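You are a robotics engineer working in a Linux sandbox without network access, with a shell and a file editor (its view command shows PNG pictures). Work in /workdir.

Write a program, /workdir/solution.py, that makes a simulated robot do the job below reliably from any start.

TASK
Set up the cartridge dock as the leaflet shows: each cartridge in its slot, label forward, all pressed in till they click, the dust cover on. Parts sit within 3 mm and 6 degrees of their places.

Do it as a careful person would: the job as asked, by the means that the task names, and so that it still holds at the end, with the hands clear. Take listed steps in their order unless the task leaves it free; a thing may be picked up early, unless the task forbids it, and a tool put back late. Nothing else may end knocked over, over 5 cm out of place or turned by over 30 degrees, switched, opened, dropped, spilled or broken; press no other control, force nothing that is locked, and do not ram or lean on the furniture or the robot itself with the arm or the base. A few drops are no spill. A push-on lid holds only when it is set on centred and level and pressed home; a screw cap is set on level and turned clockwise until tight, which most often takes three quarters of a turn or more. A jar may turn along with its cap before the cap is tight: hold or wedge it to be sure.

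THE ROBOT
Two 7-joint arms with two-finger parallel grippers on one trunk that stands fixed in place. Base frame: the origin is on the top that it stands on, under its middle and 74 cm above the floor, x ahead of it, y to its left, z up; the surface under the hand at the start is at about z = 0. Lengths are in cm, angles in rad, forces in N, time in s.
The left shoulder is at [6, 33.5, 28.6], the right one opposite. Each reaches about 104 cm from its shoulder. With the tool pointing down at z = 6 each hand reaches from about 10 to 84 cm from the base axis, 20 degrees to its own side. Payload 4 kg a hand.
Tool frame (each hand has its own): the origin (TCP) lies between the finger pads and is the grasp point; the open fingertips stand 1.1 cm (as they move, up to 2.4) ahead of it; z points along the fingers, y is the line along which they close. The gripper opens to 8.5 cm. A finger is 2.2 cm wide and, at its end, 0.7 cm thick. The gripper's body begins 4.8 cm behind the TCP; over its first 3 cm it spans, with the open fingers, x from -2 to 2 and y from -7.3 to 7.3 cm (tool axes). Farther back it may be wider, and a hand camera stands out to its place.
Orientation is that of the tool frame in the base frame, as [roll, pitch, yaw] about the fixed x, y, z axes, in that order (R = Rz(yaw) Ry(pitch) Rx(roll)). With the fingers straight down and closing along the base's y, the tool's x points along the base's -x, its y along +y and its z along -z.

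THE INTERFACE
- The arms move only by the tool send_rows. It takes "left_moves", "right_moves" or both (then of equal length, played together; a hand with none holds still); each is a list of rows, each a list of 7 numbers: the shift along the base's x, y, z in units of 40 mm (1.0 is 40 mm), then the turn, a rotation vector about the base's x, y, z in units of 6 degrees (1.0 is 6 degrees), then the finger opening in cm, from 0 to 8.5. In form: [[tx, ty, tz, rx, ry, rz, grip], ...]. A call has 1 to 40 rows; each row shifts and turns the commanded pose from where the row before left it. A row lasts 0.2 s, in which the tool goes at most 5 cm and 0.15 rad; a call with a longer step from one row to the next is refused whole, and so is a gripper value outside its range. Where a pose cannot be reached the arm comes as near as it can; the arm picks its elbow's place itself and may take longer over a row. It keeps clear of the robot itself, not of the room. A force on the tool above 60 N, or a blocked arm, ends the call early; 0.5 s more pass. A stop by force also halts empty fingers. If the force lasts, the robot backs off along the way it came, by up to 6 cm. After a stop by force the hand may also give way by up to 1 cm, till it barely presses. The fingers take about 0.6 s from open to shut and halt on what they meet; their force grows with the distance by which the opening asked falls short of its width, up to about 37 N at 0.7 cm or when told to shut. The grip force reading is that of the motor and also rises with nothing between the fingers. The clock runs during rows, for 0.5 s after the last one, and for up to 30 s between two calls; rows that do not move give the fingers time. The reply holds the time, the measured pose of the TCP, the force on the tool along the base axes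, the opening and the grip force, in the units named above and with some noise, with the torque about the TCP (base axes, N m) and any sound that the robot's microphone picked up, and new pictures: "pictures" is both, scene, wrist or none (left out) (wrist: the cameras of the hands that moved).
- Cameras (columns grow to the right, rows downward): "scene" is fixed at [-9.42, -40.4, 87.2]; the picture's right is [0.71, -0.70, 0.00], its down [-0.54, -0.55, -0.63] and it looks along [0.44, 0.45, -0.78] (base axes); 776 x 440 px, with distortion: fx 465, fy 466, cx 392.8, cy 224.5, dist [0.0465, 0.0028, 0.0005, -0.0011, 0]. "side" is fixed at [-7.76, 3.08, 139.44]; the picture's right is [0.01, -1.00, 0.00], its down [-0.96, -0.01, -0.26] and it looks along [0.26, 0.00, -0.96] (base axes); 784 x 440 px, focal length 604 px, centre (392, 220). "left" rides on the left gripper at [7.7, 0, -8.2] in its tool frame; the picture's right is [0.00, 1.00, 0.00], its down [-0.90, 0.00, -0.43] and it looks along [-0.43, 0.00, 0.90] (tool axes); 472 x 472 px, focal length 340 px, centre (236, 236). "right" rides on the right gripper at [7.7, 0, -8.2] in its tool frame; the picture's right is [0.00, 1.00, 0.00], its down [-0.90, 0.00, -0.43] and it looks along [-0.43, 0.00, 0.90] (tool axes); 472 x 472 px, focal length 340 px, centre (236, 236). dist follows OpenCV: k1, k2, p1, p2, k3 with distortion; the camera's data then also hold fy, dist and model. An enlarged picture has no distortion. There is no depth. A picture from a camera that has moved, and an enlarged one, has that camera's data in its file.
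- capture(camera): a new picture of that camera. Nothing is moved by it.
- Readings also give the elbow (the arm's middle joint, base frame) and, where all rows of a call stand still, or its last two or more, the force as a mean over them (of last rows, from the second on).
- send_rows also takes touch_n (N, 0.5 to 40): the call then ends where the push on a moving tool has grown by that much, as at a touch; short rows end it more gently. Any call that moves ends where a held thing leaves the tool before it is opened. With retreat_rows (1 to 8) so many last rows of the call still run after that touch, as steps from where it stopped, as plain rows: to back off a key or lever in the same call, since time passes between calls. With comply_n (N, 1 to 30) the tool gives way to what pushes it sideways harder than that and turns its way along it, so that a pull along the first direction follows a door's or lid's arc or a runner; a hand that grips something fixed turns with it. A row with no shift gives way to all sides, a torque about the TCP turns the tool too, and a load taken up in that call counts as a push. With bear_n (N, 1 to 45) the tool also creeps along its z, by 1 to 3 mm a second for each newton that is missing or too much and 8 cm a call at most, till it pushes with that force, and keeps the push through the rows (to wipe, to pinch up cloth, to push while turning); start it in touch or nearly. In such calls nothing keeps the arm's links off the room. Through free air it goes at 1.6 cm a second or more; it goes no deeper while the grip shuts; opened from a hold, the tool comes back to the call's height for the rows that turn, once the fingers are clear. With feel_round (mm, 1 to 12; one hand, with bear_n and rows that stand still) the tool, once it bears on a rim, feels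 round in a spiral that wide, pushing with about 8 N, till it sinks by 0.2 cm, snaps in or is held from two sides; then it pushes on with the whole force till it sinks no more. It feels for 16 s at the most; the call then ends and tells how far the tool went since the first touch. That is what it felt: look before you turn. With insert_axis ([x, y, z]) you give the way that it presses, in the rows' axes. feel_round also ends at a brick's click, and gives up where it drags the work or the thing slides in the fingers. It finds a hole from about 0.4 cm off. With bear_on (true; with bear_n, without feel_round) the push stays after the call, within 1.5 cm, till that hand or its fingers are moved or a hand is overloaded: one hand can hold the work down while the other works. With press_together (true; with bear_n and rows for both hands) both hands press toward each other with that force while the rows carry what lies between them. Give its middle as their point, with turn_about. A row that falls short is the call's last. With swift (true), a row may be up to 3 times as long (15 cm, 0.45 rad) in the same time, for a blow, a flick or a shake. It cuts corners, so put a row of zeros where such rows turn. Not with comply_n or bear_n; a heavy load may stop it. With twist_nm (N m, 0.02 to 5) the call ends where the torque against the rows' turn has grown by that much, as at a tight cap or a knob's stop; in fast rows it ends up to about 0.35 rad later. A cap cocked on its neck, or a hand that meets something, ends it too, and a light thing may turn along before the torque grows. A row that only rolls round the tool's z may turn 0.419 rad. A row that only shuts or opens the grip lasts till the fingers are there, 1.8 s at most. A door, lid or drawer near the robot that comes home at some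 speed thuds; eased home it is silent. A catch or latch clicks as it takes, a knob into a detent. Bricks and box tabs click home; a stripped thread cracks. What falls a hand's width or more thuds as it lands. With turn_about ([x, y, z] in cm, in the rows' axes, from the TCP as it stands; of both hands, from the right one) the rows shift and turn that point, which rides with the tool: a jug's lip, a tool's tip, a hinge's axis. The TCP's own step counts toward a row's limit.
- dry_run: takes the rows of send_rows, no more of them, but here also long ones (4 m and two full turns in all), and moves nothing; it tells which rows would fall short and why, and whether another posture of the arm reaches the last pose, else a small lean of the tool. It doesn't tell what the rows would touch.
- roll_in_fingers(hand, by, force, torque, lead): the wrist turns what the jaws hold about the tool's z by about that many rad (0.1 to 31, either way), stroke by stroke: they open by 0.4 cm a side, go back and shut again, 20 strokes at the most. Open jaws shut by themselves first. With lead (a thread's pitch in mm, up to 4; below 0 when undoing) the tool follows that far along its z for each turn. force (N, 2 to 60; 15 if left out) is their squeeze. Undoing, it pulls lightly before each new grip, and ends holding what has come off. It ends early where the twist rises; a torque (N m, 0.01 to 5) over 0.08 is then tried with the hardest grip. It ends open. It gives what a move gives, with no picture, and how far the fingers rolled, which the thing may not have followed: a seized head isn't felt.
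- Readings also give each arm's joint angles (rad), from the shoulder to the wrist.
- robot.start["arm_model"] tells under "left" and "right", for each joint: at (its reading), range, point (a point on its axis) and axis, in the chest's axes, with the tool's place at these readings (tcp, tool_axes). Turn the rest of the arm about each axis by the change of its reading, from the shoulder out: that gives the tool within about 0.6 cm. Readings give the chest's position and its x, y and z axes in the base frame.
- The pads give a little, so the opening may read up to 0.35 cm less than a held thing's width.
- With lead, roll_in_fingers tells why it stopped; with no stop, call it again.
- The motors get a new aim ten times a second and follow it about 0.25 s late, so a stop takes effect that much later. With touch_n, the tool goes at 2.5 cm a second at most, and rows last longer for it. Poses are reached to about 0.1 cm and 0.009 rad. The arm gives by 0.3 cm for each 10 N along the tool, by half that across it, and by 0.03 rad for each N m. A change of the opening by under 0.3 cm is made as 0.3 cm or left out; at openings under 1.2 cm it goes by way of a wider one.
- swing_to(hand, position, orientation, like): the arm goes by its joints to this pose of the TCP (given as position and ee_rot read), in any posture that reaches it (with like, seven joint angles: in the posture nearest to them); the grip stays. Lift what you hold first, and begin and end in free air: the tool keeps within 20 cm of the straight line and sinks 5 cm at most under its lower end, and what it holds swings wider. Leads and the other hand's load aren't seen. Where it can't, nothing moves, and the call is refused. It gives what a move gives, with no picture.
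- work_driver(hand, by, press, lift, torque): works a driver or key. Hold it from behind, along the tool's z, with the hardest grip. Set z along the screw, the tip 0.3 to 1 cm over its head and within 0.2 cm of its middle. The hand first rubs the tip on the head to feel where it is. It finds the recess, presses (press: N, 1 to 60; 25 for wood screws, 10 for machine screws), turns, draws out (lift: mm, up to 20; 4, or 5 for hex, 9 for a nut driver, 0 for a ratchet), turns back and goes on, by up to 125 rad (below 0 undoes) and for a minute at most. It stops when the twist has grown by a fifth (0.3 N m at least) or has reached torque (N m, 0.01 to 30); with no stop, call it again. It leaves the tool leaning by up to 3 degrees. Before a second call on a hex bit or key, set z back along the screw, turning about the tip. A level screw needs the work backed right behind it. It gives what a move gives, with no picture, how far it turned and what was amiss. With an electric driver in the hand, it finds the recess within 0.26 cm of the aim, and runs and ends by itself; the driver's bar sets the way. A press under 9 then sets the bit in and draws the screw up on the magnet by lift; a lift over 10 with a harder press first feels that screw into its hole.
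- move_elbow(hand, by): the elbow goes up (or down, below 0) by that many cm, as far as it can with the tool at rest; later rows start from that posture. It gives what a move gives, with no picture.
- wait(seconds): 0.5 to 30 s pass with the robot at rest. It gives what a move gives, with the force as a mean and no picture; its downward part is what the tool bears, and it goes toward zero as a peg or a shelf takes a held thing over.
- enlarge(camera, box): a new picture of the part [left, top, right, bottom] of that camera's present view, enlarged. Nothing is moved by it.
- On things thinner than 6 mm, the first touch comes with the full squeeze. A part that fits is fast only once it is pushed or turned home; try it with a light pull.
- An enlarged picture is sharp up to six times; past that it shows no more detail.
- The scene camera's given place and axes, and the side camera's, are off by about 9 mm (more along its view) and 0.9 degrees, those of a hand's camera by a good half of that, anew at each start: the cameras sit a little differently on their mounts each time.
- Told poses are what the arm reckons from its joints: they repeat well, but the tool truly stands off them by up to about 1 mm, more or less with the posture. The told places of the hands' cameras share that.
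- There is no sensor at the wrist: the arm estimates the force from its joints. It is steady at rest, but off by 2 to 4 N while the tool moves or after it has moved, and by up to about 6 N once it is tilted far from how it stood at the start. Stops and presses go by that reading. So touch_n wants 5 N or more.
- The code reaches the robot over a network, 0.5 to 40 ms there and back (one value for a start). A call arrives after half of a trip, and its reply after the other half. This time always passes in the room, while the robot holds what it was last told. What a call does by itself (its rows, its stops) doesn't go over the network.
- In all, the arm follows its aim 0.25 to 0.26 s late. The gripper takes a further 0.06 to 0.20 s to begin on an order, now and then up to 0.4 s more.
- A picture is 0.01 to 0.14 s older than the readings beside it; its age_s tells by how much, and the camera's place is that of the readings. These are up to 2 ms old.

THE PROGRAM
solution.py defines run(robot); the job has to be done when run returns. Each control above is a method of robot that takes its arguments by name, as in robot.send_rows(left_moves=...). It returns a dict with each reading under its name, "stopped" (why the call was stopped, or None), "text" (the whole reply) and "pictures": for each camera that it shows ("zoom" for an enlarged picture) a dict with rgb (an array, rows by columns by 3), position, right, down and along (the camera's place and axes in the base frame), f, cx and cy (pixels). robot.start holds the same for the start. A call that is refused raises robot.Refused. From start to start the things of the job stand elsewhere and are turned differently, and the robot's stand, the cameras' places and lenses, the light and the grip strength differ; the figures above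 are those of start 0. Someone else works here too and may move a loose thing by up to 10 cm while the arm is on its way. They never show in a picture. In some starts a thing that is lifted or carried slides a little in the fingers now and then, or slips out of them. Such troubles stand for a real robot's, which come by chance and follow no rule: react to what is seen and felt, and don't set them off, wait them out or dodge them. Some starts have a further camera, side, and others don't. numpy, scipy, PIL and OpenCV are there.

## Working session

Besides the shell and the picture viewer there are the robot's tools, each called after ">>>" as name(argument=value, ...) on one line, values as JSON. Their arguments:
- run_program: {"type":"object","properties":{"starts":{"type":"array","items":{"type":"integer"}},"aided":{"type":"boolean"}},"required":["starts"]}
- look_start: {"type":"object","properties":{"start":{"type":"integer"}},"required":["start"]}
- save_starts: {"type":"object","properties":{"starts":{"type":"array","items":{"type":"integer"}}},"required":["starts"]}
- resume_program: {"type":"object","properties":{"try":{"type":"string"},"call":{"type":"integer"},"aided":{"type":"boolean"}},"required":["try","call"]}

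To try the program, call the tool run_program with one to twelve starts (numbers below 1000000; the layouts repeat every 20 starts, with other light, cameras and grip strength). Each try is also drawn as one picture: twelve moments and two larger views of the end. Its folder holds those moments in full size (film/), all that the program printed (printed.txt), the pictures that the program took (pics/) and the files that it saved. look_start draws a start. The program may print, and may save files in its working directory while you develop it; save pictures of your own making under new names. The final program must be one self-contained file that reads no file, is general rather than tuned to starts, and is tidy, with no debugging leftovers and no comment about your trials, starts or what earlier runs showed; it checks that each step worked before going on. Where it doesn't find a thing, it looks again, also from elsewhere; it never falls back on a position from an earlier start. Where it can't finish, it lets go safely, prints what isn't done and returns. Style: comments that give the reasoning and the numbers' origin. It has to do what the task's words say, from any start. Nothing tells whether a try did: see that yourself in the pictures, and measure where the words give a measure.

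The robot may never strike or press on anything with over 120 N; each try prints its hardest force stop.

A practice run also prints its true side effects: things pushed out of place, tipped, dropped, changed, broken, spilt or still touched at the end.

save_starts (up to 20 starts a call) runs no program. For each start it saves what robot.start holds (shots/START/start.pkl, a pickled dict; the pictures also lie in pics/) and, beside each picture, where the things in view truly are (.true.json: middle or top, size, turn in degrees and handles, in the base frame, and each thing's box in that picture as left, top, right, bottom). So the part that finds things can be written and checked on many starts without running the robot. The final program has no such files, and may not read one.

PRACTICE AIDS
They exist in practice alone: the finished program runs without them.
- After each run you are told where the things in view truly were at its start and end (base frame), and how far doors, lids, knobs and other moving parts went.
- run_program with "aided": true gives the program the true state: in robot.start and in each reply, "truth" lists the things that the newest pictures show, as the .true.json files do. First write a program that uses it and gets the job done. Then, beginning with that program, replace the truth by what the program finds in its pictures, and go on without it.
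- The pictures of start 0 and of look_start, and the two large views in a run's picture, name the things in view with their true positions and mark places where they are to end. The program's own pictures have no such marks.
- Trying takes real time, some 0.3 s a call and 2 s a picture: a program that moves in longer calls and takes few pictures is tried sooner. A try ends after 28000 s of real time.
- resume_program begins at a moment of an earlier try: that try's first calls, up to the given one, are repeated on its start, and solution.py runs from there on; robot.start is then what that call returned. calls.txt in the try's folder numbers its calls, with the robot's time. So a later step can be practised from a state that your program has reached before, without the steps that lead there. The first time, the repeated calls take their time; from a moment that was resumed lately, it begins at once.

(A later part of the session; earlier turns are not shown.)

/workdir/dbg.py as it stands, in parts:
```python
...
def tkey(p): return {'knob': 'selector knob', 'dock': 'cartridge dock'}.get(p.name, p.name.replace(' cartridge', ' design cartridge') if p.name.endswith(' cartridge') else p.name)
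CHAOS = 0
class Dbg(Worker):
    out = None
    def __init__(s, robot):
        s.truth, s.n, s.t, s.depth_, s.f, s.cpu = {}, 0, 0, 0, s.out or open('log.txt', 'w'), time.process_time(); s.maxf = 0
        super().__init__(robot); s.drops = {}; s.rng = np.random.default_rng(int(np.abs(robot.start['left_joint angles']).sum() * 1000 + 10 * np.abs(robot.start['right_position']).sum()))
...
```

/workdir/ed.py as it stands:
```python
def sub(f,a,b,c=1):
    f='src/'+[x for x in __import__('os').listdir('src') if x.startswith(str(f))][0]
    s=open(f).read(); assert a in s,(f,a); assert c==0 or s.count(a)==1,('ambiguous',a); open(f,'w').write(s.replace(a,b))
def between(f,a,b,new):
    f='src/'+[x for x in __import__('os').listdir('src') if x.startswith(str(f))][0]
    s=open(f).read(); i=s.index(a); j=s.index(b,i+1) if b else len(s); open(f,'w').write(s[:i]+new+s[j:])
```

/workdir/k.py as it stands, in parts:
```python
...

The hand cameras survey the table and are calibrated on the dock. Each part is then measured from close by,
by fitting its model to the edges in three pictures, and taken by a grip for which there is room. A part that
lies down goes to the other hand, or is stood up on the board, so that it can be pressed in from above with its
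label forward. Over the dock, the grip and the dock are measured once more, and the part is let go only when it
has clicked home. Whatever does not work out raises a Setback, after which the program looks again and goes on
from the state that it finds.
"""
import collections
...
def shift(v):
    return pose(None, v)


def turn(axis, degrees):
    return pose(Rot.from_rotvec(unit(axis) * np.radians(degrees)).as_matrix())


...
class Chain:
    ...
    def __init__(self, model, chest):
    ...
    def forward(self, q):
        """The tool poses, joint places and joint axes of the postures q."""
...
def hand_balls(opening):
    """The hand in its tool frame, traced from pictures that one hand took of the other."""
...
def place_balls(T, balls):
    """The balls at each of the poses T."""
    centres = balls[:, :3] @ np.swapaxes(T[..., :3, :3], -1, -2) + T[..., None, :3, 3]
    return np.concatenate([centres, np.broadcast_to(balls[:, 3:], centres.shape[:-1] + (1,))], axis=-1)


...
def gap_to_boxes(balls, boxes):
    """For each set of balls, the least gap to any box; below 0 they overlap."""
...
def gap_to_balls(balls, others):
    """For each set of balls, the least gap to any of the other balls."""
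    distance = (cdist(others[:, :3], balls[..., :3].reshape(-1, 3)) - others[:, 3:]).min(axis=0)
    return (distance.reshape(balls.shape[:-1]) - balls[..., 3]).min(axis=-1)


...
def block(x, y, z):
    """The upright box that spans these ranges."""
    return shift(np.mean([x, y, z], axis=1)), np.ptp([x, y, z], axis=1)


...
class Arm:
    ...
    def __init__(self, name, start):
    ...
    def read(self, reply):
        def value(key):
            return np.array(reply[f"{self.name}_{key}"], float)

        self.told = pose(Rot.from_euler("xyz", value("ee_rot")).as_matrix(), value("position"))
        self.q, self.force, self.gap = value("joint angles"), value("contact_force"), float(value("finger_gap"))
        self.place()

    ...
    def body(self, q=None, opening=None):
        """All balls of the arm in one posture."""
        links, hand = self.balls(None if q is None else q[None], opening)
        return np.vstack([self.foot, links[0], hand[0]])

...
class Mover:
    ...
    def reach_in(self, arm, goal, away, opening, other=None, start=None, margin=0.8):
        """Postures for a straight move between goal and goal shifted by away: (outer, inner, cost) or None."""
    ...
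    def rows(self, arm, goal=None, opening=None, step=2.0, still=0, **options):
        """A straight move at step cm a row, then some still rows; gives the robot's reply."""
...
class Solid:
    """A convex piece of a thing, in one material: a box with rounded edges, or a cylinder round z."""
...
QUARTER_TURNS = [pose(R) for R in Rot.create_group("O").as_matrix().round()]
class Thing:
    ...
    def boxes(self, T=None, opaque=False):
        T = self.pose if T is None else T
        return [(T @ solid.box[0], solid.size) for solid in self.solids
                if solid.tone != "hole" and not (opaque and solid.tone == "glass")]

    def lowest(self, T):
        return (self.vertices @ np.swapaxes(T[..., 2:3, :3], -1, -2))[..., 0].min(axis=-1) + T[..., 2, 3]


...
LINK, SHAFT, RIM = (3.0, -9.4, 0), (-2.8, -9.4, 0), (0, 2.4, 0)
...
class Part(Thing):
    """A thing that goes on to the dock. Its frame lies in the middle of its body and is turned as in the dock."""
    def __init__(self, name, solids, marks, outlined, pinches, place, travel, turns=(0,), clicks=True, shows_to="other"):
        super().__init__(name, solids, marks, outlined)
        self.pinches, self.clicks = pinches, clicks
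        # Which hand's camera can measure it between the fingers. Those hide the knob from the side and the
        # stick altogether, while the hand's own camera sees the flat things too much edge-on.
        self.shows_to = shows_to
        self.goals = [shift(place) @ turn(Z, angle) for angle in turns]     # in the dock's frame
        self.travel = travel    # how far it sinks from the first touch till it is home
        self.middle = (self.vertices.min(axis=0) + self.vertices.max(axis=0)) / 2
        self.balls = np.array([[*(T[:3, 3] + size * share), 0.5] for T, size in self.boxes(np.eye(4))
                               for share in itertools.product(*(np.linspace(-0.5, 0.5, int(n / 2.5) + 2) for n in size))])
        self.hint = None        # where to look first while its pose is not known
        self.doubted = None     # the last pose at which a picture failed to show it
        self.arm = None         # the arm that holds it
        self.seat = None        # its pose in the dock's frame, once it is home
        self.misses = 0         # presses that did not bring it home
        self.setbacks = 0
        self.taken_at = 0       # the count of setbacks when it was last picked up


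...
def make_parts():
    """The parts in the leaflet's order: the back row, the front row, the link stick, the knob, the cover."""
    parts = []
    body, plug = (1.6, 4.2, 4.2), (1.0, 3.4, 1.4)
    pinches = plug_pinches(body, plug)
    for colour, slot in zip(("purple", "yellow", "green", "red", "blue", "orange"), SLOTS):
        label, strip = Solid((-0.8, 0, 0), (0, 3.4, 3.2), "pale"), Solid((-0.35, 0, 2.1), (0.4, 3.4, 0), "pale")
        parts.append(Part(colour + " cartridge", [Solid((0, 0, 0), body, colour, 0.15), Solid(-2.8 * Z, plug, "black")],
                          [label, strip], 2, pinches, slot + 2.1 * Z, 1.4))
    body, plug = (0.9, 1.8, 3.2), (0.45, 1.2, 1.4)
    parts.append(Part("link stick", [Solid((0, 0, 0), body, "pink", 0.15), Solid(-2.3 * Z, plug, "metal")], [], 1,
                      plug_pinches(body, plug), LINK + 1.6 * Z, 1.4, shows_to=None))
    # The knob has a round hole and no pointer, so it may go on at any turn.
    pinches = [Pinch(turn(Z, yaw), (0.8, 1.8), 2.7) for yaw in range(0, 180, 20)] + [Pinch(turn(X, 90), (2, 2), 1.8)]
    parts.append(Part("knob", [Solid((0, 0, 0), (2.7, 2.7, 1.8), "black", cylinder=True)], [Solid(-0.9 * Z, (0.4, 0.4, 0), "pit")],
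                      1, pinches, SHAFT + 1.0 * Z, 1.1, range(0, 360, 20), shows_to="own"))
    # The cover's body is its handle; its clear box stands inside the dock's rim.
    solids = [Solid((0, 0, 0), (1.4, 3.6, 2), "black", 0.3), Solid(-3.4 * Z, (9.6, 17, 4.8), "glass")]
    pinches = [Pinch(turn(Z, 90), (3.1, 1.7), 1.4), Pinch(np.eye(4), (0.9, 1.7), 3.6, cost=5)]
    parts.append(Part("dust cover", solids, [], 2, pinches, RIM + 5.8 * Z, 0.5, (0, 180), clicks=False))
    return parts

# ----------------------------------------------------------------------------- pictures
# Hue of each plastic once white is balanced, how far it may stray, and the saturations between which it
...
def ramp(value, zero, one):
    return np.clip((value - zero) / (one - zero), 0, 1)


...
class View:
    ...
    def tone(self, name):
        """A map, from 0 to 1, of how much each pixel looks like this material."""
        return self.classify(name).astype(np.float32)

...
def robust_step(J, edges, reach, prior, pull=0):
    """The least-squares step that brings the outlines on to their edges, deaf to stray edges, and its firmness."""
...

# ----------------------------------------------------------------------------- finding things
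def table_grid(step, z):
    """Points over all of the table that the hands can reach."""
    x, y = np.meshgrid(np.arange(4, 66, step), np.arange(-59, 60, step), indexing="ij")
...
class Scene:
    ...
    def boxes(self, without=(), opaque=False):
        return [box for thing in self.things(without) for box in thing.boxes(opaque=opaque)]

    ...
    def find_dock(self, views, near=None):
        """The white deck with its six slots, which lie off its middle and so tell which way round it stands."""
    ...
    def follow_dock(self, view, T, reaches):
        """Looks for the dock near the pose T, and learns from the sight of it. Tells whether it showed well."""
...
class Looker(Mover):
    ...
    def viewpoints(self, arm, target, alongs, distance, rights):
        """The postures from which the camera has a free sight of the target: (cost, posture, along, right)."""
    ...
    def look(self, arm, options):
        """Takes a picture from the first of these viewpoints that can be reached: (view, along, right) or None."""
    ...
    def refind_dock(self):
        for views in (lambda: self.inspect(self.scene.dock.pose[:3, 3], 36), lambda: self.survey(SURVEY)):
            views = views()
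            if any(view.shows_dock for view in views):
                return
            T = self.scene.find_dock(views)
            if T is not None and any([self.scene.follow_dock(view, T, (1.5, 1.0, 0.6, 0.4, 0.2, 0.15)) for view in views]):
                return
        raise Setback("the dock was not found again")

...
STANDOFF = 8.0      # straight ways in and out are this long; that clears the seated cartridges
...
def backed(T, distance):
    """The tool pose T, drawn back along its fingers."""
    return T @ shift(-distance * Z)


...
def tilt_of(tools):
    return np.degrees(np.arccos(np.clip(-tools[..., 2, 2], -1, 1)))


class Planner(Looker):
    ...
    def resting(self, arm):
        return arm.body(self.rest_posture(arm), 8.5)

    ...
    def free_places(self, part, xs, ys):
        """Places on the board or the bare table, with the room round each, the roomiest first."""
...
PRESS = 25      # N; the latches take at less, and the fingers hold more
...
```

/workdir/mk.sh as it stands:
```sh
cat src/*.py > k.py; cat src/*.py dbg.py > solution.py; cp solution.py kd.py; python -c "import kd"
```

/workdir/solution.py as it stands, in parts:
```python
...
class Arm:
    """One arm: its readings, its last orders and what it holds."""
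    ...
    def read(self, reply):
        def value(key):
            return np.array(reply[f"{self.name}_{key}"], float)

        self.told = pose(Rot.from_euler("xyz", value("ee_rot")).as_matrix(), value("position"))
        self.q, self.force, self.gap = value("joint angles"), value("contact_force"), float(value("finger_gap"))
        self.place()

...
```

```bash
cd /workdir && cat src/80_plans.py; awk 'length>120' k.py | wc -l; awk 'length>125' k.py | wc -l
```

```text
# ----------------------------------------------------------------------------- choosing grips
# Costs are in the unit of Mover.effort: about one for each radian that the arm has to swing.
STANDOFF = 8.0      # straight ways in and out are this long; that clears the seated cartridges
PLAY = 1.2          # the fingers open this much wider than a part; half of it where there is no more room
HANDOVER, SET_DOWN = 3.0, 15.0      # what these detours cost


def backed(T, distance):
    """The tool pose T, drawn back along its fingers."""
    return T @ shift(-distance * Z)


def hand_sweep(tools, width, play):
    """The hand's balls on its way in to each of these poses, and closed there."""
    stages = [(width + play, back) for back in (0, 1.5, 4, STANDOFF)] + [(width, 0)]
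    return np.concatenate([place_balls(backed(tools, back), hand_balls(round(opening, 1))) for opening, back in stages], axis=-2)


def hand_gap(tools, width, play, boxes):
    """The least gap between that sweep and the boxes; the fingertips alone rule most poses out."""
    gap = gap_to_boxes(place_balls(tools, hand_balls(round(width + play, 1))[FINGERTIPS]), boxes)
    gap[gap > -0.3] = gap_to_boxes(hand_sweep(tools[gap > -0.3], width, play), boxes)
    return gap


def tilt_of(tools):
    return np.degrees(np.arccos(np.clip(-tools[..., 2, 2], -1, 1)))


class Planner(Looker):
    """Chooses by which grips, and with which arms, a part gets from where it is to where it belongs."""

    def resting(self, arm):
        return arm.body(self.rest_posture(arm), 8.5)

    def seating_cost(self, part, pinch, grips, goal):
        """What it costs to press the part home by each of these grips; endless where the hand has no room."""
        goal = self.scene.dock.pose @ goal
        tools, (share, middle) = goal @ grips, pinch.contact(grips)
        cost = tilt_of(tools) / 7.5 + 3 * (1 - share) + 2 * np.linalg.norm(middle[:, :2], axis=1)
        fair = (tilt_of(tools) < 50) & (share > 0.25)
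        boxes = self.scene.near(goal[:3, 3], 16, (part,)) + part.boxes(goal)[1:]
        gap = hand_gap(tools[fair], pinch.width, PLAY, boxes)
        cost[fair] += np.where(gap > 0.15, 5 * np.maximum(0.5 - gap, 0), np.inf)
        cost[~fair] = np.inf
        return cost

    def plan_seating(self, arm, part, pinch, grip, start=None):
        """The best way to the dock with this grip: (cost, goal, posture over the goal) or None."""
        plans = []
        for goal in part.goals:
            cost = self.seating_cost(part, pinch, grip[None], goal)[0]
            tool = self.scene.dock.pose @ goal @ grip
            way = np.isfinite(cost) and self.reach_in(arm, tool, STANDOFF * Z, pinch.width, self.resting(arm.other), start)
            if way:
                plans.append((cost + 0.4 * way[2], goal, way[0]))
        return min(plans, key=lambda plan: plan[0], default=None)

    def seating_grips(self, part):
        """The grips that are good for pressing the part home, the best first: (cost, pinch, grip, the fingertips)."""
        grips = []
        for pinch in part.pinches:
            upright = pinch.grips[tilt_of(pinch.grips) < 35]
            costs = self.seating_cost(part, pinch, upright, part.goals[0])
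            tips = place_balls(upright, hand_balls(round(pinch.width + PLAY, 1))[FINGERTIPS])
            grips += [(costs[i], pinch, upright[i], tips[i]) for i in np.flatnonzero(np.isfinite(costs))]
        return sorted(grips, key=lambda entry: entry[0])

    @staticmethod
    def second_grips(pinch, grip, wanted):
        """Those of the wanted grips that the other hand can take while this grip holds the part: (cost, pinch, grip)."""
        wanted = [entry for entry in wanted if grip[:3, 2] @ entry[2][:3, 2] < 0.34]       # 70 degrees apart or more
        if not wanted:
            return []
        giver, count, found = hand_sweep(grip, pinch.width, PLAY), len(hand_balls(0)), []
        holding = np.vstack([giver[:count], giver[-count:]])
        holding[2 * FINGER_BALLS:count, 3] += 0.6       # only the fingers may come very close
        free = gap_to_balls(np.array([entry[3] for entry in wanted]), holding) > 0.25
        for cost, second, other, _ in itertools.compress(wanted, free):
            if len(found) >= 6 and cost > min(found)[0]:
                break
            taker = hand_sweep(other, second.width, PLAY)
            gap = gap_to_balls(taker[:count], holding)
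            if gap > 0.25:
                gap = min(gap_to_balls(taker, holding), gap_to_balls(giver, taker[-count:]))
            if gap > 0.25:
                found.append((cost + 4 * max(0.8 - gap, 0), len(found), second, other))
        return [(cost, second, other) for cost, _, second, other in sorted(found)]

    def pick_grips(self, part, without):
        """The grips for which there is room round the part, the best first: (cost, pinch, play, grip)."""
        ground = [TABLE, *self.scene.board.boxes(), *part.boxes()[1:]]
        around = self.scene.near(part.pose[:3, 3], 16, (part, self.scene.board, *without))
        # The hand's model is a little too stout, so after some setbacks even a slight overlap is worth a gentle try.
        least, found = np.interp(part.setbacks, (2, 7), (0.1, -0.25)), []
        for pinch in part.pinches:
            grips = pinch.grips[tilt_of(part.pose @ pinch.grips) < 62]
            grips = grips[hand_gap(part.pose @ grips, pinch.width + 0.4 * (len(part.solids) > 1), PLAY, ground) > 0.17]
            share, middle = pinch.contact(grips)
            base = (pinch.cost + 4 * (1 - share) + 0.5 * np.linalg.norm(middle - part.middle, axis=1)
                    + tilt_of(part.pose @ grips) / 20)
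            for play in (PLAY, PLAY / 2):
                gap = hand_gap(part.pose @ grips, pinch.width, play, around)
                cost = base + 5 * np.maximum(0.6 - gap, 0) + 1.5 * (play < PLAY)
                # After a setback the choice is shaken up, so that the same grip is not tried over and over.
                cost += self.random.uniform(0, 0.5 * part.setbacks, len(cost))
                found += [(cost[i], pinch, play, grips[i]) for i in np.flatnonzero(gap > least)]
        return sorted(found, key=lambda entry: entry[0])

    def plan_pick(self, part, without=(), aside=False):
        """The best way to take a part, counting what follows: (cost, arm, pinch, play, grip) or None."""
        wanted, plans, reached, tried = [] if aside else self.seating_grips(part), [], {}, collections.Counter()
        for cost, pinch, play, grip in self.pick_grips(part, without):
            if plans and cost + 2 > min(plan[0] for plan in plans):
                break
            # Grips that are turned alike are reached alike; of those that differ only in depth, the best two will do.
            kind, across = (pinch, grip[:3, :3].round(2).tobytes()), round(grip[:3, 3] @ grip[:3, 0], 1)
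            tried[kind, across] += 1
            if tried[kind, across] > 2:
                continue
            if kind not in reached:
                tool = part.pose @ grip
                reached[kind] = [(arm, way) for arm in self.arms if (way := self.reach_in(
                    arm, tool, -STANDOFF * tool[:3, 2], pinch.width + play, self.resting(arm.other)))]
            second = reached[kind] and self.second_grips(pinch, grip, wanted)
            detour = 0 if aside else HANDOVER + 1 + second[0][0] if second else SET_DOWN
            for arm, way in reached[kind]:
                direct = None if aside else self.plan_seating(arm, part, pinch, grip, way[0])
                plans.append((cost + 0.5 * way[2] + min(detour, direct[0] if direct else np.inf), arm, pinch, play, grip))
        return min(plans, key=lambda plan: plan[0], default=None)

    def plan_nudge(self, part):
        """A push with the shut fingers that brings a part into the open: (arm, posture, tool pose, push) or None."""
        centre, points = apply(part.pose, part.middle), apply(part.pose, part.vertices)
        bottom, top = points[:, 2].min(), points[:, 2].max()
        around = [TABLE, *self.scene.near(centre, 22, (part,))]
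        walls = ROOM + [box for box in around if top_of(box) > centre[2] - 0.5 and top_of(box) > bottom + 0.3]
        feet = np.vstack([arm.foot for arm in self.arms])
        alongs = [-Z] + [lean * way - Z for lean in (0.35, 0.7) for way in COMPASS]
        options = []
        for way, length in itertools.product(np.pad(circle(12), ((0, 0), (0, 1))), (3, 6)):
            path = as_balls(np.vstack([points + step * way for step in range(1, length + 1)]))
            if min(gap_to_boxes(path, walls), gap_to_balls(path, feet) + 0.5) < 0:
                continue
            end = as_balls(centre + length * way)
            # Room counts up to 6 cm; beyond that, the middle of the table is best.
            room = min(gap_to_boxes(end, walls), gap_to_balls(end, feet) - 3, 6) - 0.1 * np.linalg.norm(end[0, :2] - (30, 0))
            # The fingertips come down 1.5 cm behind the part, and push it low so that it doesn't tip.
            start = centre + (((points - centre) @ way).min() - 1.5) * way
            tools = np.array([backed(frame(across, along, (*start[:2], z)), tip_ahead(0))
                              for z in np.arange(bottom + 0.45, top - 0.3, 0.45)[:4] for along in alongs
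                              for across in (way, -way, cross(way, Z), cross(Z, way))])
            tools = tools[hand_gap(tools, 0, 0, around + part.boxes()) > 0.1]
            for step in range(1, length + 2):
                tools = tools[hand_gap(shift(step * way) @ tools, 0, 0, around) > 0.1]
            cost = tilt_of(tools) / 30 + tools[:, 2, 3] - 2 * room + self.random.uniform(0, 1 + part.setbacks / 2, len(tools))
            options += [(c, tool, (length + 1) * way) for c, tool in zip(cost, tools)]
        for (_, tool, push), arm in itertools.product(sorted(options, key=lambda option: option[0])[:400], self.arms):
            way = self.reach_in(arm, tool, -STANDOFF * tool[:3, 2], 0, self.resting(arm.other))
            across = way and self.reach_in(arm, tool, push, 0, self.resting(arm.other), way[1])
            if across and np.abs(across[1] - way[1]).max() < 0.3:
                return arm, way[0], tool, push
        return None

    def free_places(self, part, xs, ys):
        """Places on the board or the bare table, with the room round each, the roomiest first."""
        places = np.array([(x, y, 0) for x in xs for y in ys], float)
        off = np.array([self.scene.off_board(place) for place in places])
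        places[:, 2] = np.where(off < 0, BOARD_TOP, 0)
        room = gap_to_boxes(as_balls(places[:, None] + Z), self.scene.boxes((part, self.scene.board)) + ROOM)
        room = np.minimum(room, np.abs(off) + 1)
        return [(places[i], room[i]) for i in np.argsort(-room)]

    def plan_handover(self, giver):
        """Where and how the hands meet: (cost, pinch, grip, the giver's posture) or None."""
        part, taker, plans = giver.held, giver.other, []
        # They meet low and beside the dock, so that a part that slips out falls on to open ground.
        places = [place + 15 * Z for place, _ in self.free_places(part, (32, 38), range(-20, 21, 4))[:1]]
        places.append(np.array([35, 0, 21]))
        seconds = self.second_grips(giver.pinch, giver.grip, self.seating_grips(part))
        for (cost, pinch, grip), place in itertools.product(seconds[:6], places):
            onward = self.plan_seating(taker, part, pinch, grip, self.rest_posture(taker))
            if not onward or (plans and cost + place[2] / 3 > min(plan[0] for plan in plans) - 4):
                continue
            # The hands slant down towards each other, each from its own side.
            a, b = giver.grip[:3, 2], grip[:3, 2]
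            opposed = angle_between(a, b) > 150
            between = frame(a - b, grip[:3, 0] if opposed else -a - b)
            for yaw, lean in itertools.product((0, -30, 30, -60, 60), range(0, 360, 45) if opposed else (0, -30, 30)):
                T = shift(place) @ turn(Z, yaw + 90 + 90 * giver.side) @ turn(Y, lean) @ np.linalg.inv(between)
                giving, taking = T @ giver.grip, T @ grip
                if min(hand_gap(np.array([giving, taking]), 4, 0, self.obstacles(giver))) < 1.5:
                    continue
                first = self.reach_in(giver, giving, -STANDOFF * giving[:3, 2], giver.gap, self.resting(taker))
                second = first and self.reach_in(taker, taking, -STANDOFF * taking[:3, 2], pinch.width + PLAY,
                                                 giver.behind_fingers(first[1]), self.rest_posture(taker))
                if second:
                    swings = first[2] + second[2] + np.abs(second[1] - onward[2]).max()
                    plans.append((cost + place[2] / 3 + 0.5 * swings, pinch, grip, first[1]))
        return min(plans, key=lambda plan: plan[0], default=None)

    def plan_set_down(self, arm, away_from=None):
        """A free place and a steady attitude for the held part: (its pose, the posture over it) or None."""
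        part = arm.held
        size = np.linalg.norm(part.vertices[:, :2], axis=1).max()
        # A centimetre of room for the next grip is worth 10 cm of way from the middle of this arm's ground.
        options = sorted(self.free_places(part, range(16, 50, 2), range(-48, 49, 2)),
                         key=lambda option: np.linalg.norm(option[0] - (34, 20 * arm.side, 0)) - 10 * min(option[1], size + 4))
        places = [] if away_from is None else [away_from]
        for place, room in options:
            if room > min(size + 1, 6) and len(places) < 6 and all(np.linalg.norm(place - other) > 10 for other in places):
                places.append(place)
        places = places if away_from is None else places[1:]
        # The lower its middle, the steadier it lies; upright is worth 1.5 cm, since that may spare a handover.
        faces = [np.eye(4), turn(X, 180), turn(X, 90), turn(X, -90), turn(Y, 90), turn(Y, -90)]
        faces.sort(key=lambda face: (face[2, :3] @ part.middle - part.lowest(face)) - 1.5 * face[2, 2])
        # Where the fingers stand out beyond the part, it has to be let go a little over the ground.
        for height, face, place in itertools.product((0, 0.5, 1.3), faces, places):
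            poses = np.array([shift(place + (height - part.lowest(face)) * Z) @ turn(Z, yaw) @ face for yaw in range(0, 360, 30)])
            boxes = [TABLE, *self.scene.near(place, 20, (part,))]
            free = np.minimum(hand_gap(poses @ arm.grip, arm.pinch.width, PLAY, boxes),
                              gap_to_boxes(place_balls(shift(0.7 * Z) @ poses, part.balls), boxes))
            poses = poses[(free > 0.05) & (tilt_of(poses @ arm.grip) < 80)]
            ways = [(T, self.reach_in(arm, T @ arm.grip, STANDOFF * Z, arm.gap, self.resting(arm.other))) for T in poses]
            if ways := [(way[2], T, way[0]) for T, way in ways if way]:
                return min(ways, key=lambda way: way[0])[1:]
        return None
22
8
```

```bash
cd /workdir && grep -nE '^.{121,}' src/*.py; python -m pyflakes k.py 2>&1 | head; cat ed.py
```

```text
src/30_body.py:83:        block((47, 99), (-99, 99), (72, 199)), block((-5, 5), (-5, 5), (0, 8)), block((-11, 7.5), (-2.8, 2.8), (7, 11.5))]
src/40_arms.py:219:            target = arm.q + self.random.uniform() * (goal - arm.q) + self.random.normal(0, min(0.2 + attempt / 150, 0.9), 7)
src/45_things.py:55:        self.twins = np.array([T for T in QUARTER_TURNS if np.allclose(np.abs(T[:3, :3]) @ self.body.size, self.body.size)])
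src/45_things.py:132:    def __init__(self, name, solids, marks, outlined, pinches, place, travel, turns=(0,), clicks=True, shows_to="other"):
src/45_things.py:142:                               for share in itertools.product(*(np.linspace(-0.5, 0.5, int(n / 2.5) + 2) for n in size))])
src/45_things.py:173:    parts.append(Part("knob", [Solid((0, 0, 0), (2.7, 2.7, 1.8), "black", cylinder=True)], [Solid(-0.9 * Z, (0.4, 0.4, 0), "pit")],
src/55_fit.py:66:    return np.column_stack([points, normals, ((points - view.eye) * normals).sum(axis=1), np.hypot(0.5 / scale, 0.03), found])
src/55_fit.py:171:            step, firmness = robust_step(np.vstack(J), np.vstack(edges), tolerance, self.firmness, self.firmness @ total)
src/60_scene.py:54:        patch = cv2.resize(ramp(view.tone(part.body.tone), 0.5, 1) * mask, None, fx=0.25, fy=0.25, interpolation=cv2.INTER_AREA)
src/70_looks.py:100:                if seen := self.look(arm, self.viewpoints(arm, dock[:3, 3], [along], 20, (Y, -Y) if along[0] else rights)):
src/70_looks.py:167:            if T is not None and any([self.scene.follow_dock(view, T, (1.5, 1.0, 0.6, 0.4, 0.2, 0.15)) for view in views]):
src/80_plans.py:18:    return np.concatenate([place_balls(backed(tools, back), hand_balls(round(opening, 1))) for opening, back in stages], axis=-2)
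src/80_plans.py:56:            way = np.isfinite(cost) and self.reach_in(arm, tool, STANDOFF * Z, pinch.width, self.resting(arm.other), start)
src/80_plans.py:73:        """Those of the wanted grips that the other hand can take while this grip holds the part: (cost, pinch, grip)."""
src/80_plans.py:131:                plans.append((cost + 0.5 * way[2] + min(detour, direct[0] if direct else np.inf), arm, pinch, play, grip))
src/80_plans.py:149:            room = min(gap_to_boxes(end, walls), gap_to_balls(end, feet) - 3, 6) - 0.1 * np.linalg.norm(end[0, :2] - (30, 0))
src/80_plans.py:158:            cost = tilt_of(tools) / 30 + tools[:, 2, 3] - 2 * room + self.random.uniform(0, 1 + part.setbacks / 2, len(tools))
src/80_plans.py:210:                         key=lambda option: np.linalg.norm(option[0] - (34, 20 * arm.side, 0)) - 10 * min(option[1], size + 4))
src/80_plans.py:213:            if room > min(size + 1, 6) and len(places) < 6 and all(np.linalg.norm(place - other) > 10 for other in places):
src/80_plans.py:221:            poses = np.array([shift(place + (height - part.lowest(face)) * Z) @ turn(Z, yaw) @ face for yaw in range(0, 360, 30)])
src/80_plans.py:226:            ways = [(T, self.reach_in(arm, T @ arm.grip, STANDOFF * Z, arm.gap, self.resting(arm.other))) for T in poses]
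src/90_work.py:180:            replies.append(self.rows(arm, still=2, bear_n=PRESS, feel_round=min(4 + 2 * part.misses, 8), insert_axis=[0, 0, -1]))
python3.13: No module named pyflakes
def sub(f,a,b,c=1):
    f='src/'+[x for x in __import__('os').listdir('src') if x.startswith(str(f))][0]
    s=open(f).read(); assert a in s,(f,a); assert c==0 or s.count(a)==1,('ambiguous',a); open(f,'w').write(s.replace(a,b))
def between(f,a,b,new):
    f='src/'+[x for x in __import__('os').listdir('src') if x.startswith(str(f))][0]
    s=open(f).read(); i=s.index(a); j=s.index(b,i+1) if b else len(s); open(f,'w').write(s[:i]+new+s[j:])
```

```bash
cd /workdir && rm -rf tmp/src_pre_tidy && cp -r src tmp/src_pre_tidy && cat > e2.py <<'EOF'
from ed import *
sub('00','''The hand cameras survey the table and are calibrated on the dock. Each part is then measured from close by,
by fitting its model to the edges in three pictures, and taken by a grip for which there is room. A part that
lies down goes to the other hand, or is stood up on the board, so that it can be pressed in from above with its
label forward. Over the dock, the grip and the dock are measured once more, and the part is let go only when it
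has clicked home. Whatever does not work out raises a Setback, after which the program looks again and goes on
from the state that it finds.
''','''The hand cameras survey the table and are calibrated on the dock, anew with each picture that shows it. Each
part is then measured from close by, by fitting its model to the edges in three pictures, and taken by a grip
for which there is room. A part that lies down goes to the other hand, or is stood up on the board, so that it
can be pressed in from above with its label forward. Over the dock, the grip and the dock are measured once
more, and the part is let go only when it has clicked home. The dock is looked over before and after the cover
goes on. Whatever does not work out raises a Setback, after which the program looks again and goes on from the
state that it finds.
''')
sub(30,'''        block((47, 99), (-99, 99), (72, 199)), block((-5, 5), (-5, 5), (0, 8)), block((-11, 7.5), (-2.8, 2.8), (7, 11.5))]''',
'''        block((47, 99), (-99, 99), (72, 199)),
        block((-5, 5), (-5, 5), (0, 8)), block((-11, 7.5), (-2.8, 2.8), (7, 11.5))]''')
sub(40,'''            target = arm.q + self.random.uniform() * (goal - arm.q) + self.random.normal(0, min(0.2 + attempt / 150, 0.9), 7)
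''','''            target = arm.q + self.random.uniform() * (goal - arm.q)
            target += self.random.normal(0, min(0.2 + attempt / 150, 0.9), 7)
''')
sub(45,'''        self.twins = np.array([T for T in QUARTER_TURNS if np.allclose(np.abs(T[:3, :3]) @ self.body.size, self.body.size)])
''','''        size = self.body.size
        self.twins = np.array([T for T in QUARTER_TURNS if np.allclose(np.abs(T[:3, :3]) @ size, size)])
''')
sub(45,'''    def __init__(self, name, solids, marks, outlined, pinches, place, travel, turns=(0,), clicks=True, shows_to="other"):
''','''    def __init__(self, name, solids, marks, outlined, pinches, place, travel,
                 turns=(0,), clicks=True, shows_to="other"):
''')
sub(45,'''        self.balls = np.array([[*(T[:3, 3] + size * share), 0.5] for T, size in self.boxes(np.eye(4))
                               for share in itertools.product(*(np.linspace(-0.5, 0.5, int(n / 2.5) + 2) for n in size))])
''','''        self.balls = np.array([
            [*(T[:3, 3] + size * share), 0.5] for T, size in self.boxes(np.eye(4))
            for share in itertools.product(*(np.linspace(-0.5, 0.5, int(n / 2.5) + 2) for n in size))])
''')
sub(45,'''    parts.append(Part("knob", [Solid((0, 0, 0), (2.7, 2.7, 1.8), "black", cylinder=True)], [Solid(-0.9 * Z, (0.4, 0.4, 0), "pit")],
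                      1, pinches, SHAFT + 1.0 * Z, 1.1, range(0, 360, 20), shows_to="own"))
''','''    drum, hole = Solid((0, 0, 0), (2.7, 2.7, 1.8), "black", cylinder=True), Solid(-0.9 * Z, (0.4, 0.4, 0), "pit")
    parts.append(Part("knob", [drum], [hole], 1, pinches, SHAFT + 1.0 * Z, 1.1, range(0, 360, 20), shows_to="own"))
''')
sub(45,'''(0, 180), clicks=False))
    return parts
''','''(0, 180), clicks=False))
    return parts

''')
sub(55,'''    return np.column_stack([points, normals, ((points - view.eye) * normals).sum(axis=1), np.hypot(0.5 / scale, 0.03), found])
''','''    sigma = np.hypot(0.5 / scale, 0.03)
    return np.column_stack([points, normals, ((points - view.eye) * normals).sum(axis=1), sigma, found])
''')
sub(55,'''            step, firmness = robust_step(np.vstack(J), np.vstack(edges), tolerance, self.firmness, self.firmness @ total)
''','''            pull = self.firmness @ total        # back towards what was believed before these views
            step, firmness = robust_step(np.vstack(J), np.vstack(edges), tolerance, self.firmness, pull)
''')
sub(60,'''        patch = cv2.resize(ramp(view.tone(part.body.tone), 0.5, 1) * mask, None, fx=0.25, fy=0.25, interpolation=cv2.INTER_AREA)
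''','''        patch = ramp(view.tone(part.body.tone), 0.5, 1) * mask
        patch = cv2.resize(patch, None, fx=0.25, fy=0.25, interpolation=cv2.INTER_AREA)
''')
sub(60,'''
# ----------------------------------------------------------------------------- finding things''','''

# ----------------------------------------------------------------------------- finding things''')
sub(70,'''                if seen := self.look(arm, self.viewpoints(arm, dock[:3, 3], [along], 20, (Y, -Y) if along[0] else rights)):
''','''                options = self.viewpoints(arm, dock[:3, 3], [along], 20, (Y, -Y) if along[0] else rights)
                if seen := self.look(arm, options):
''')
sub(70,'''            T = self.scene.find_dock(views)
            if T is not None and any([self.scene.follow_dock(view, T, (1.5, 1.0, 0.6, 0.4, 0.2, 0.15)) for view in views]):
''','''            T, reaches = self.scene.find_dock(views), (1.5, 1.0, 0.6, 0.4, 0.2, 0.15)
            if T is not None and any([self.scene.follow_dock(view, T, reaches) for view in views]):
''')
sub(80,'''    return np.concatenate([place_balls(backed(tools, back), hand_balls(round(opening, 1))) for opening, back in stages], axis=-2)
''','''    sweep = [place_balls(backed(tools, back), hand_balls(round(opening, 1))) for opening, back in stages]
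    return np.concatenate(sweep, axis=-2)
''')
sub(80,'''        plans = []
        for goal in part.goals:''','''        plans, other = [], self.resting(arm.other)
        for goal in part.goals:''')
sub(80,'''STANDOFF * Z, pinch.width, self.resting(arm.other), start)''','''STANDOFF * Z, pinch.width, other, start)''')
sub(80,'''"""Those of the wanted grips that the other hand can take while this grip holds the part: (cost, pinch, grip)."""''',
'''"""The wanted grips that the other hand can take while this grip holds the part: (cost, pinch, grip)."""''')
sub(80,'''                plans.append((cost + 0.5 * way[2] + min(detour, direct[0] if direct else np.inf), arm, pinch, play, grip))
''','''                onward = min(detour, direct[0]) if direct else detour
                plans.append((cost + 0.5 * way[2] + onward, arm, pinch, play, grip))
''')
sub(80,'''            room = min(gap_to_boxes(end, walls), gap_to_balls(end, feet) - 3, 6) - 0.1 * np.linalg.norm(end[0, :2] - (30, 0))
''','''            room = min(gap_to_boxes(end, walls), gap_to_balls(end, feet) - 3, 6)
            room -= 0.1 * np.linalg.norm(end[0, :2] - (30, 0))
''')
sub(80,'''            cost = tilt_of(tools) / 30 + tools[:, 2, 3] - 2 * room + self.random.uniform(0, 1 + part.setbacks / 2, len(tools))
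''','''            cost = tilt_of(tools) / 30 + tools[:, 2, 3] - 2 * room
            cost += self.random.uniform(0, 1 + part.setbacks / 2, len(tools))
''')
between(80,'''        size = np.linalg.norm(part.vertices[:, :2], axis=1).max()''','''        places = places if away_from is None''','''        size, middle = np.linalg.norm(part.vertices[:, :2], axis=1).max(), (34, 20 * arm.side, 0)
        # A centimetre of room for the next grip is worth 10 cm of way from the middle of this arm's ground.
        options = sorted(self.free_places(part, range(16, 50, 2), range(-48, 49, 2)),
                         key=lambda option: np.linalg.norm(option[0] - middle) - 10 * min(option[1], size + 4))
        places = [] if away_from is None else [away_from]
        for place, room in options:
            if room > min(size + 1, 6) and len(places) < 6 and all(np.linalg.norm(place - old) > 10 for old in places):
                places.append(place)
''')
sub(80,'''            poses = np.array([shift(place + (height - part.lowest(face)) * Z) @ turn(Z, yaw) @ face for yaw in range(0, 360, 30)])
''','''            spot = shift(place + (height - part.lowest(face)) * Z)
            poses = np.array([spot @ turn(Z, yaw) @ face for yaw in range(0, 360, 30)])
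''')
sub(80,'''            ways = [(T, self.reach_in(arm, T @ arm.grip, STANDOFF * Z, arm.gap, self.resting(arm.other))) for T in poses]
''','''            other = self.resting(arm.other)
            ways = [(T, self.reach_in(arm, T @ arm.grip, STANDOFF * Z, arm.gap, other)) for T in poses]
''')
sub(90,'''            replies.append(self.rows(arm, still=2, bear_n=PRESS, feel_round=min(4 + 2 * part.misses, 8), insert_axis=[0, 0, -1]))
''','''            spiral = min(4 + 2 * part.misses, 8)
            replies.append(self.rows(arm, still=2, bear_n=PRESS, feel_round=spiral, insert_axis=[0, 0, -1]))
''')
EOF
PYTHONPATH=. python e2.py && sh mk.sh && grep -nE '^.{121,}' k.py; python - <<'EOF'
import re
s=open('/workdir/k.py').read()
# blank lines before section heads
for m in re.finditer(r'(\n+)# -----+ (.*)',s): print(len(m.group(1))-1,m.group(2))
import ast
t=ast.parse(s)
names={n.name for n in ast.walk(t) if isinstance(n,(ast.FunctionDef,ast.ClassDef))}|{x.id for n in t.body if isinstance(n,ast.Assign) for y in n.targets for x in ast.walk(y) if isinstance(x,ast.Name)}
for n in sorted(names):
    if len(re.findall(r'\b'+n+r'\b',s))<2: print('unused',n)
attrs={n.attr for n in ast.walk(t) if isinstance(n,ast.Attribute) and isinstance(n.ctx,ast.Store)}
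loads={n.attr for n in ast.walk(t) if isinstance(n,ast.Attribute) and isinstance(n.ctx,ast.Load)}
print('stored never loaded',attrs-loads)
EOF
cat t4.py | head -40
```

```text
1 geometry
2 arm kinematics
2 clearance
2 moving the arms
1 the things of the job
2 pictures
1 fitting models to pictures
2 finding things
2 looking
2 choosing grips
2 doing the job
unused run
stored never loaded {'force'}
from dev import *
import k as S,time,sys
from fake import Fake
class F(Fake):
    width=0
    def send_rows(s,**k):
        o=Fake.send_rows(s,**k)
        for h in s.ch:
            if h+'_moves' in k and k[h+'_moves'][-1][6]==0: o[h+'_finger_gap']=s.width
        o['text']='heard: snap'; return o
class W(S.Worker):
    def snap(s,a): return type('V',(),dict(shows_dock=True))
    def confirm(s,*a): pass
    def measure_grip(s,arm,v,**k):
        if 0:
            eye=S.apply(arm.other.tool@S.GAZE,[0,0,0]); d=eye-arm.held.pose[:3,3]; s.log+=f' v({np.linalg.norm(d):.0f},e{90-S.angle_between(d,S.Z):.0f},a{S.angle_between(d*[1,1,0],arm.tool[:3,1]):.0f})'
        return True
    def locate(s,p): pass
    def check_dock(s): pass
    def take(s,arm,part,pinch,play,grip,other=None):
        s.robot.width=pinch.width; sh,mid=pinch.contact(grip[None])
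        s.log+=f" {arm.name[0]}:w{pinch.width:.1f} t{S.tilt_of(part.pose@grip):.0f} a{sh[0]:.1f}{' narrow' if play<1 else ''}"
        super().take(arm,part,pinch,play,grip,other)
    def press(s,arm,goal,**k):
        s.line(arm,s.scene.dock.pose@goal@arm.grip); s.log+=f' ins t{S.tilt_of(arm.tool):.0f}'; super().press(arm,goal)
    def nudge(s,p,n):
        T=p.pose; s.robot.width=0; super().nudge(p,n); p.pose=S.shift(n[3]*(1-1/np.linalg.norm(n[3])))@T; s.log+=' NUDGE'
    def set_down(s,*a): s.log+=' SETDOWN'; super().set_down(*a)
    def fetch(s,p): s.log+='\n   '+p.name[:3]; super().fetch(p)
def make(s):
    r=F(s,S,False); w=W(r); d=pickle.load(open(f'tmp/scene{s}.pkl','rb')); sc=w.scene; w.log=''
    for t in [sc.dock,sc.board,sc.leaflet,*sc.parts]: t.pose=d['poses'].get(t.name)
    for size,T in d['holders']: h=S.make_holder(size); h.pose=T; sc.holders.append(h)
    sc.follow_dock=lambda *a:True; w.get_bearings=lambda:None; return w
if __name__=='__main__':
  for s in map(int,sys.argv[1:]):
    w=make(s); t0=time.time(); w.work(); w.finish(); print(s,round(w.robot.t),'cpu',round(time.time()-t0),w.log.replace('\n   ',' |'),flush=True)
```

```bash
cd /workdir && cat > e3.py <<'EOF'
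from ed import *
sub(40,'''        self.q, self.force, self.gap = value("joint angles"), value("contact_force"), float(value("finger_gap"))
''','''        self.q, self.gap = value("joint angles"), float(value("finger_gap"))
''')
for f in ('45_things','55_fit'):
    s=open(f'src/{f}.py').read(); open(f'src/{f}.py','w').write('\n'+s)
s=open('dbg.py').read()
s=s.replace("CHAOS = 0\n","""CHAOS = 0
_read = Arm.read
def _rd(a, reply): a.force = np.array(reply[a.name + '_contact_force']); _read(a, reply)
Arm.read = _rd
""",1); open('dbg.py','w').write(s)
EOF
PYTHONPATH=. python e3.py && sh mk.sh && export OMP_NUM_THREADS=1 OPENBLAS_NUM_THREADS=1 && (timeout 500 python t4.py 1 5 & timeout 500 python t4.py 3 12; wait); cat src/*.py > solution.py; wc solution.py; grep -n "open(\|pickle\|truth" solution.py
```

```text
Setback: there was no room for the fingers round the purple cartridge.
3 519 cpu 22  |pur NUDGE |pur r:w5.6 t2 a0.7 l:w4.2 t45 a0.8 ins t0 |yel l:w4.2 t1 a0.5 r:w1.6 t52 a1.0 ins t0 |gre l:w4.2 t13 a0.4 r:w1.6 t58 a1.0 ins t0 |red l:w4.2 t17 a0.6 r:w1.6 t64 a1.0 ins t0 |blu r:w4.2 t4 a0.3 l:w1.6 t52 a1.0 ins t0 |ora r:w4.2 t0 a0.6 l:w1.6 t52 a1.0 ins t0 |lin l:w0.9 t1 a0.9 ins t0 |kno l:w2.7 t2 a0.6 ins t0 |dus l:w1.4 t5 a0.7 ins t0
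1 495 cpu 27  |pur l:w5.6 t2 a0.7 r:w4.2 t52 a0.8 ins t0 |yel l:w4.2 t1 a0.4 r:w1.6 t52 a1.0 ins t0 |gre r:w1.6 t0 a1.0 ins t0 |red r:w4.2 t14 a0.8 l:w1.6 t45 a1.0 ins t0 |blu l:w5.6 t1 a0.3 r:w1.6 t45 a0.9 ins t15 |ora l:w4.2 t2 a0.6 r:w1.6 t47 a0.9 ins t30 |lin r:w0.9 t0 a0.9 ins t0 |kno l:w2.7 t3 a0.6 ins t0 |dus l:w1.4 t2 a0.7 ins t0
12 496 cpu 26  |pur r:w5.6 t2 a0.7 l:w4.2 t52 a0.8 ins t0 |yel l:w4.2 t1 a0.5 r:w1.6 t52 a1.0 ins t0 |gre r:w5.6 t1 a0.3 l:w1.6 t52 a0.9 ins t15 |red l:w4.2 t1 a0.8 r:w1.6 t52 a1.0 ins t0 |blu r:w4.2 t13 a0.5 l:w1.6 t52 a1.0 ins t0 |ora l:w4.2 t17 a0.5 r:w1.6 t52 a1.0 ins t0 |lin r:w0.9 t1 a0.9 ins t0 |kno l:w2.7 t1 a0.6 ins t0 |dus l:w1.4 t0 a0.7 ins t0
5 501 cpu 34  |pur r:w5.6 t2 a0.7 l:w4.2 t52 a0.8 ins t0 |yel l:w5.6 t2 a0.3 r:w1.6 t45 a0.9 ins t15 |gre r:w4.2 t14 a0.4 l:w1.6 t58 a1.0 ins t0 |red r:w4.2 t2 a0.5 l:w1.6 t52 a1.0 ins t0 |blu r:w5.6 t2 a0.3 l:w1.6 t45 a0.9 ins t15 |ora r:w4.2 t2 a0.5 l:w1.6 t52 a1.0 ins t0 |lin l:w0.9 t2 a0.9 ins t0 |kno l:w2.7 t6 a0.6 ins t0 |dus l:w1.4 t1 a0.7 ins t0
  2097  14584 114291 solution.py
```

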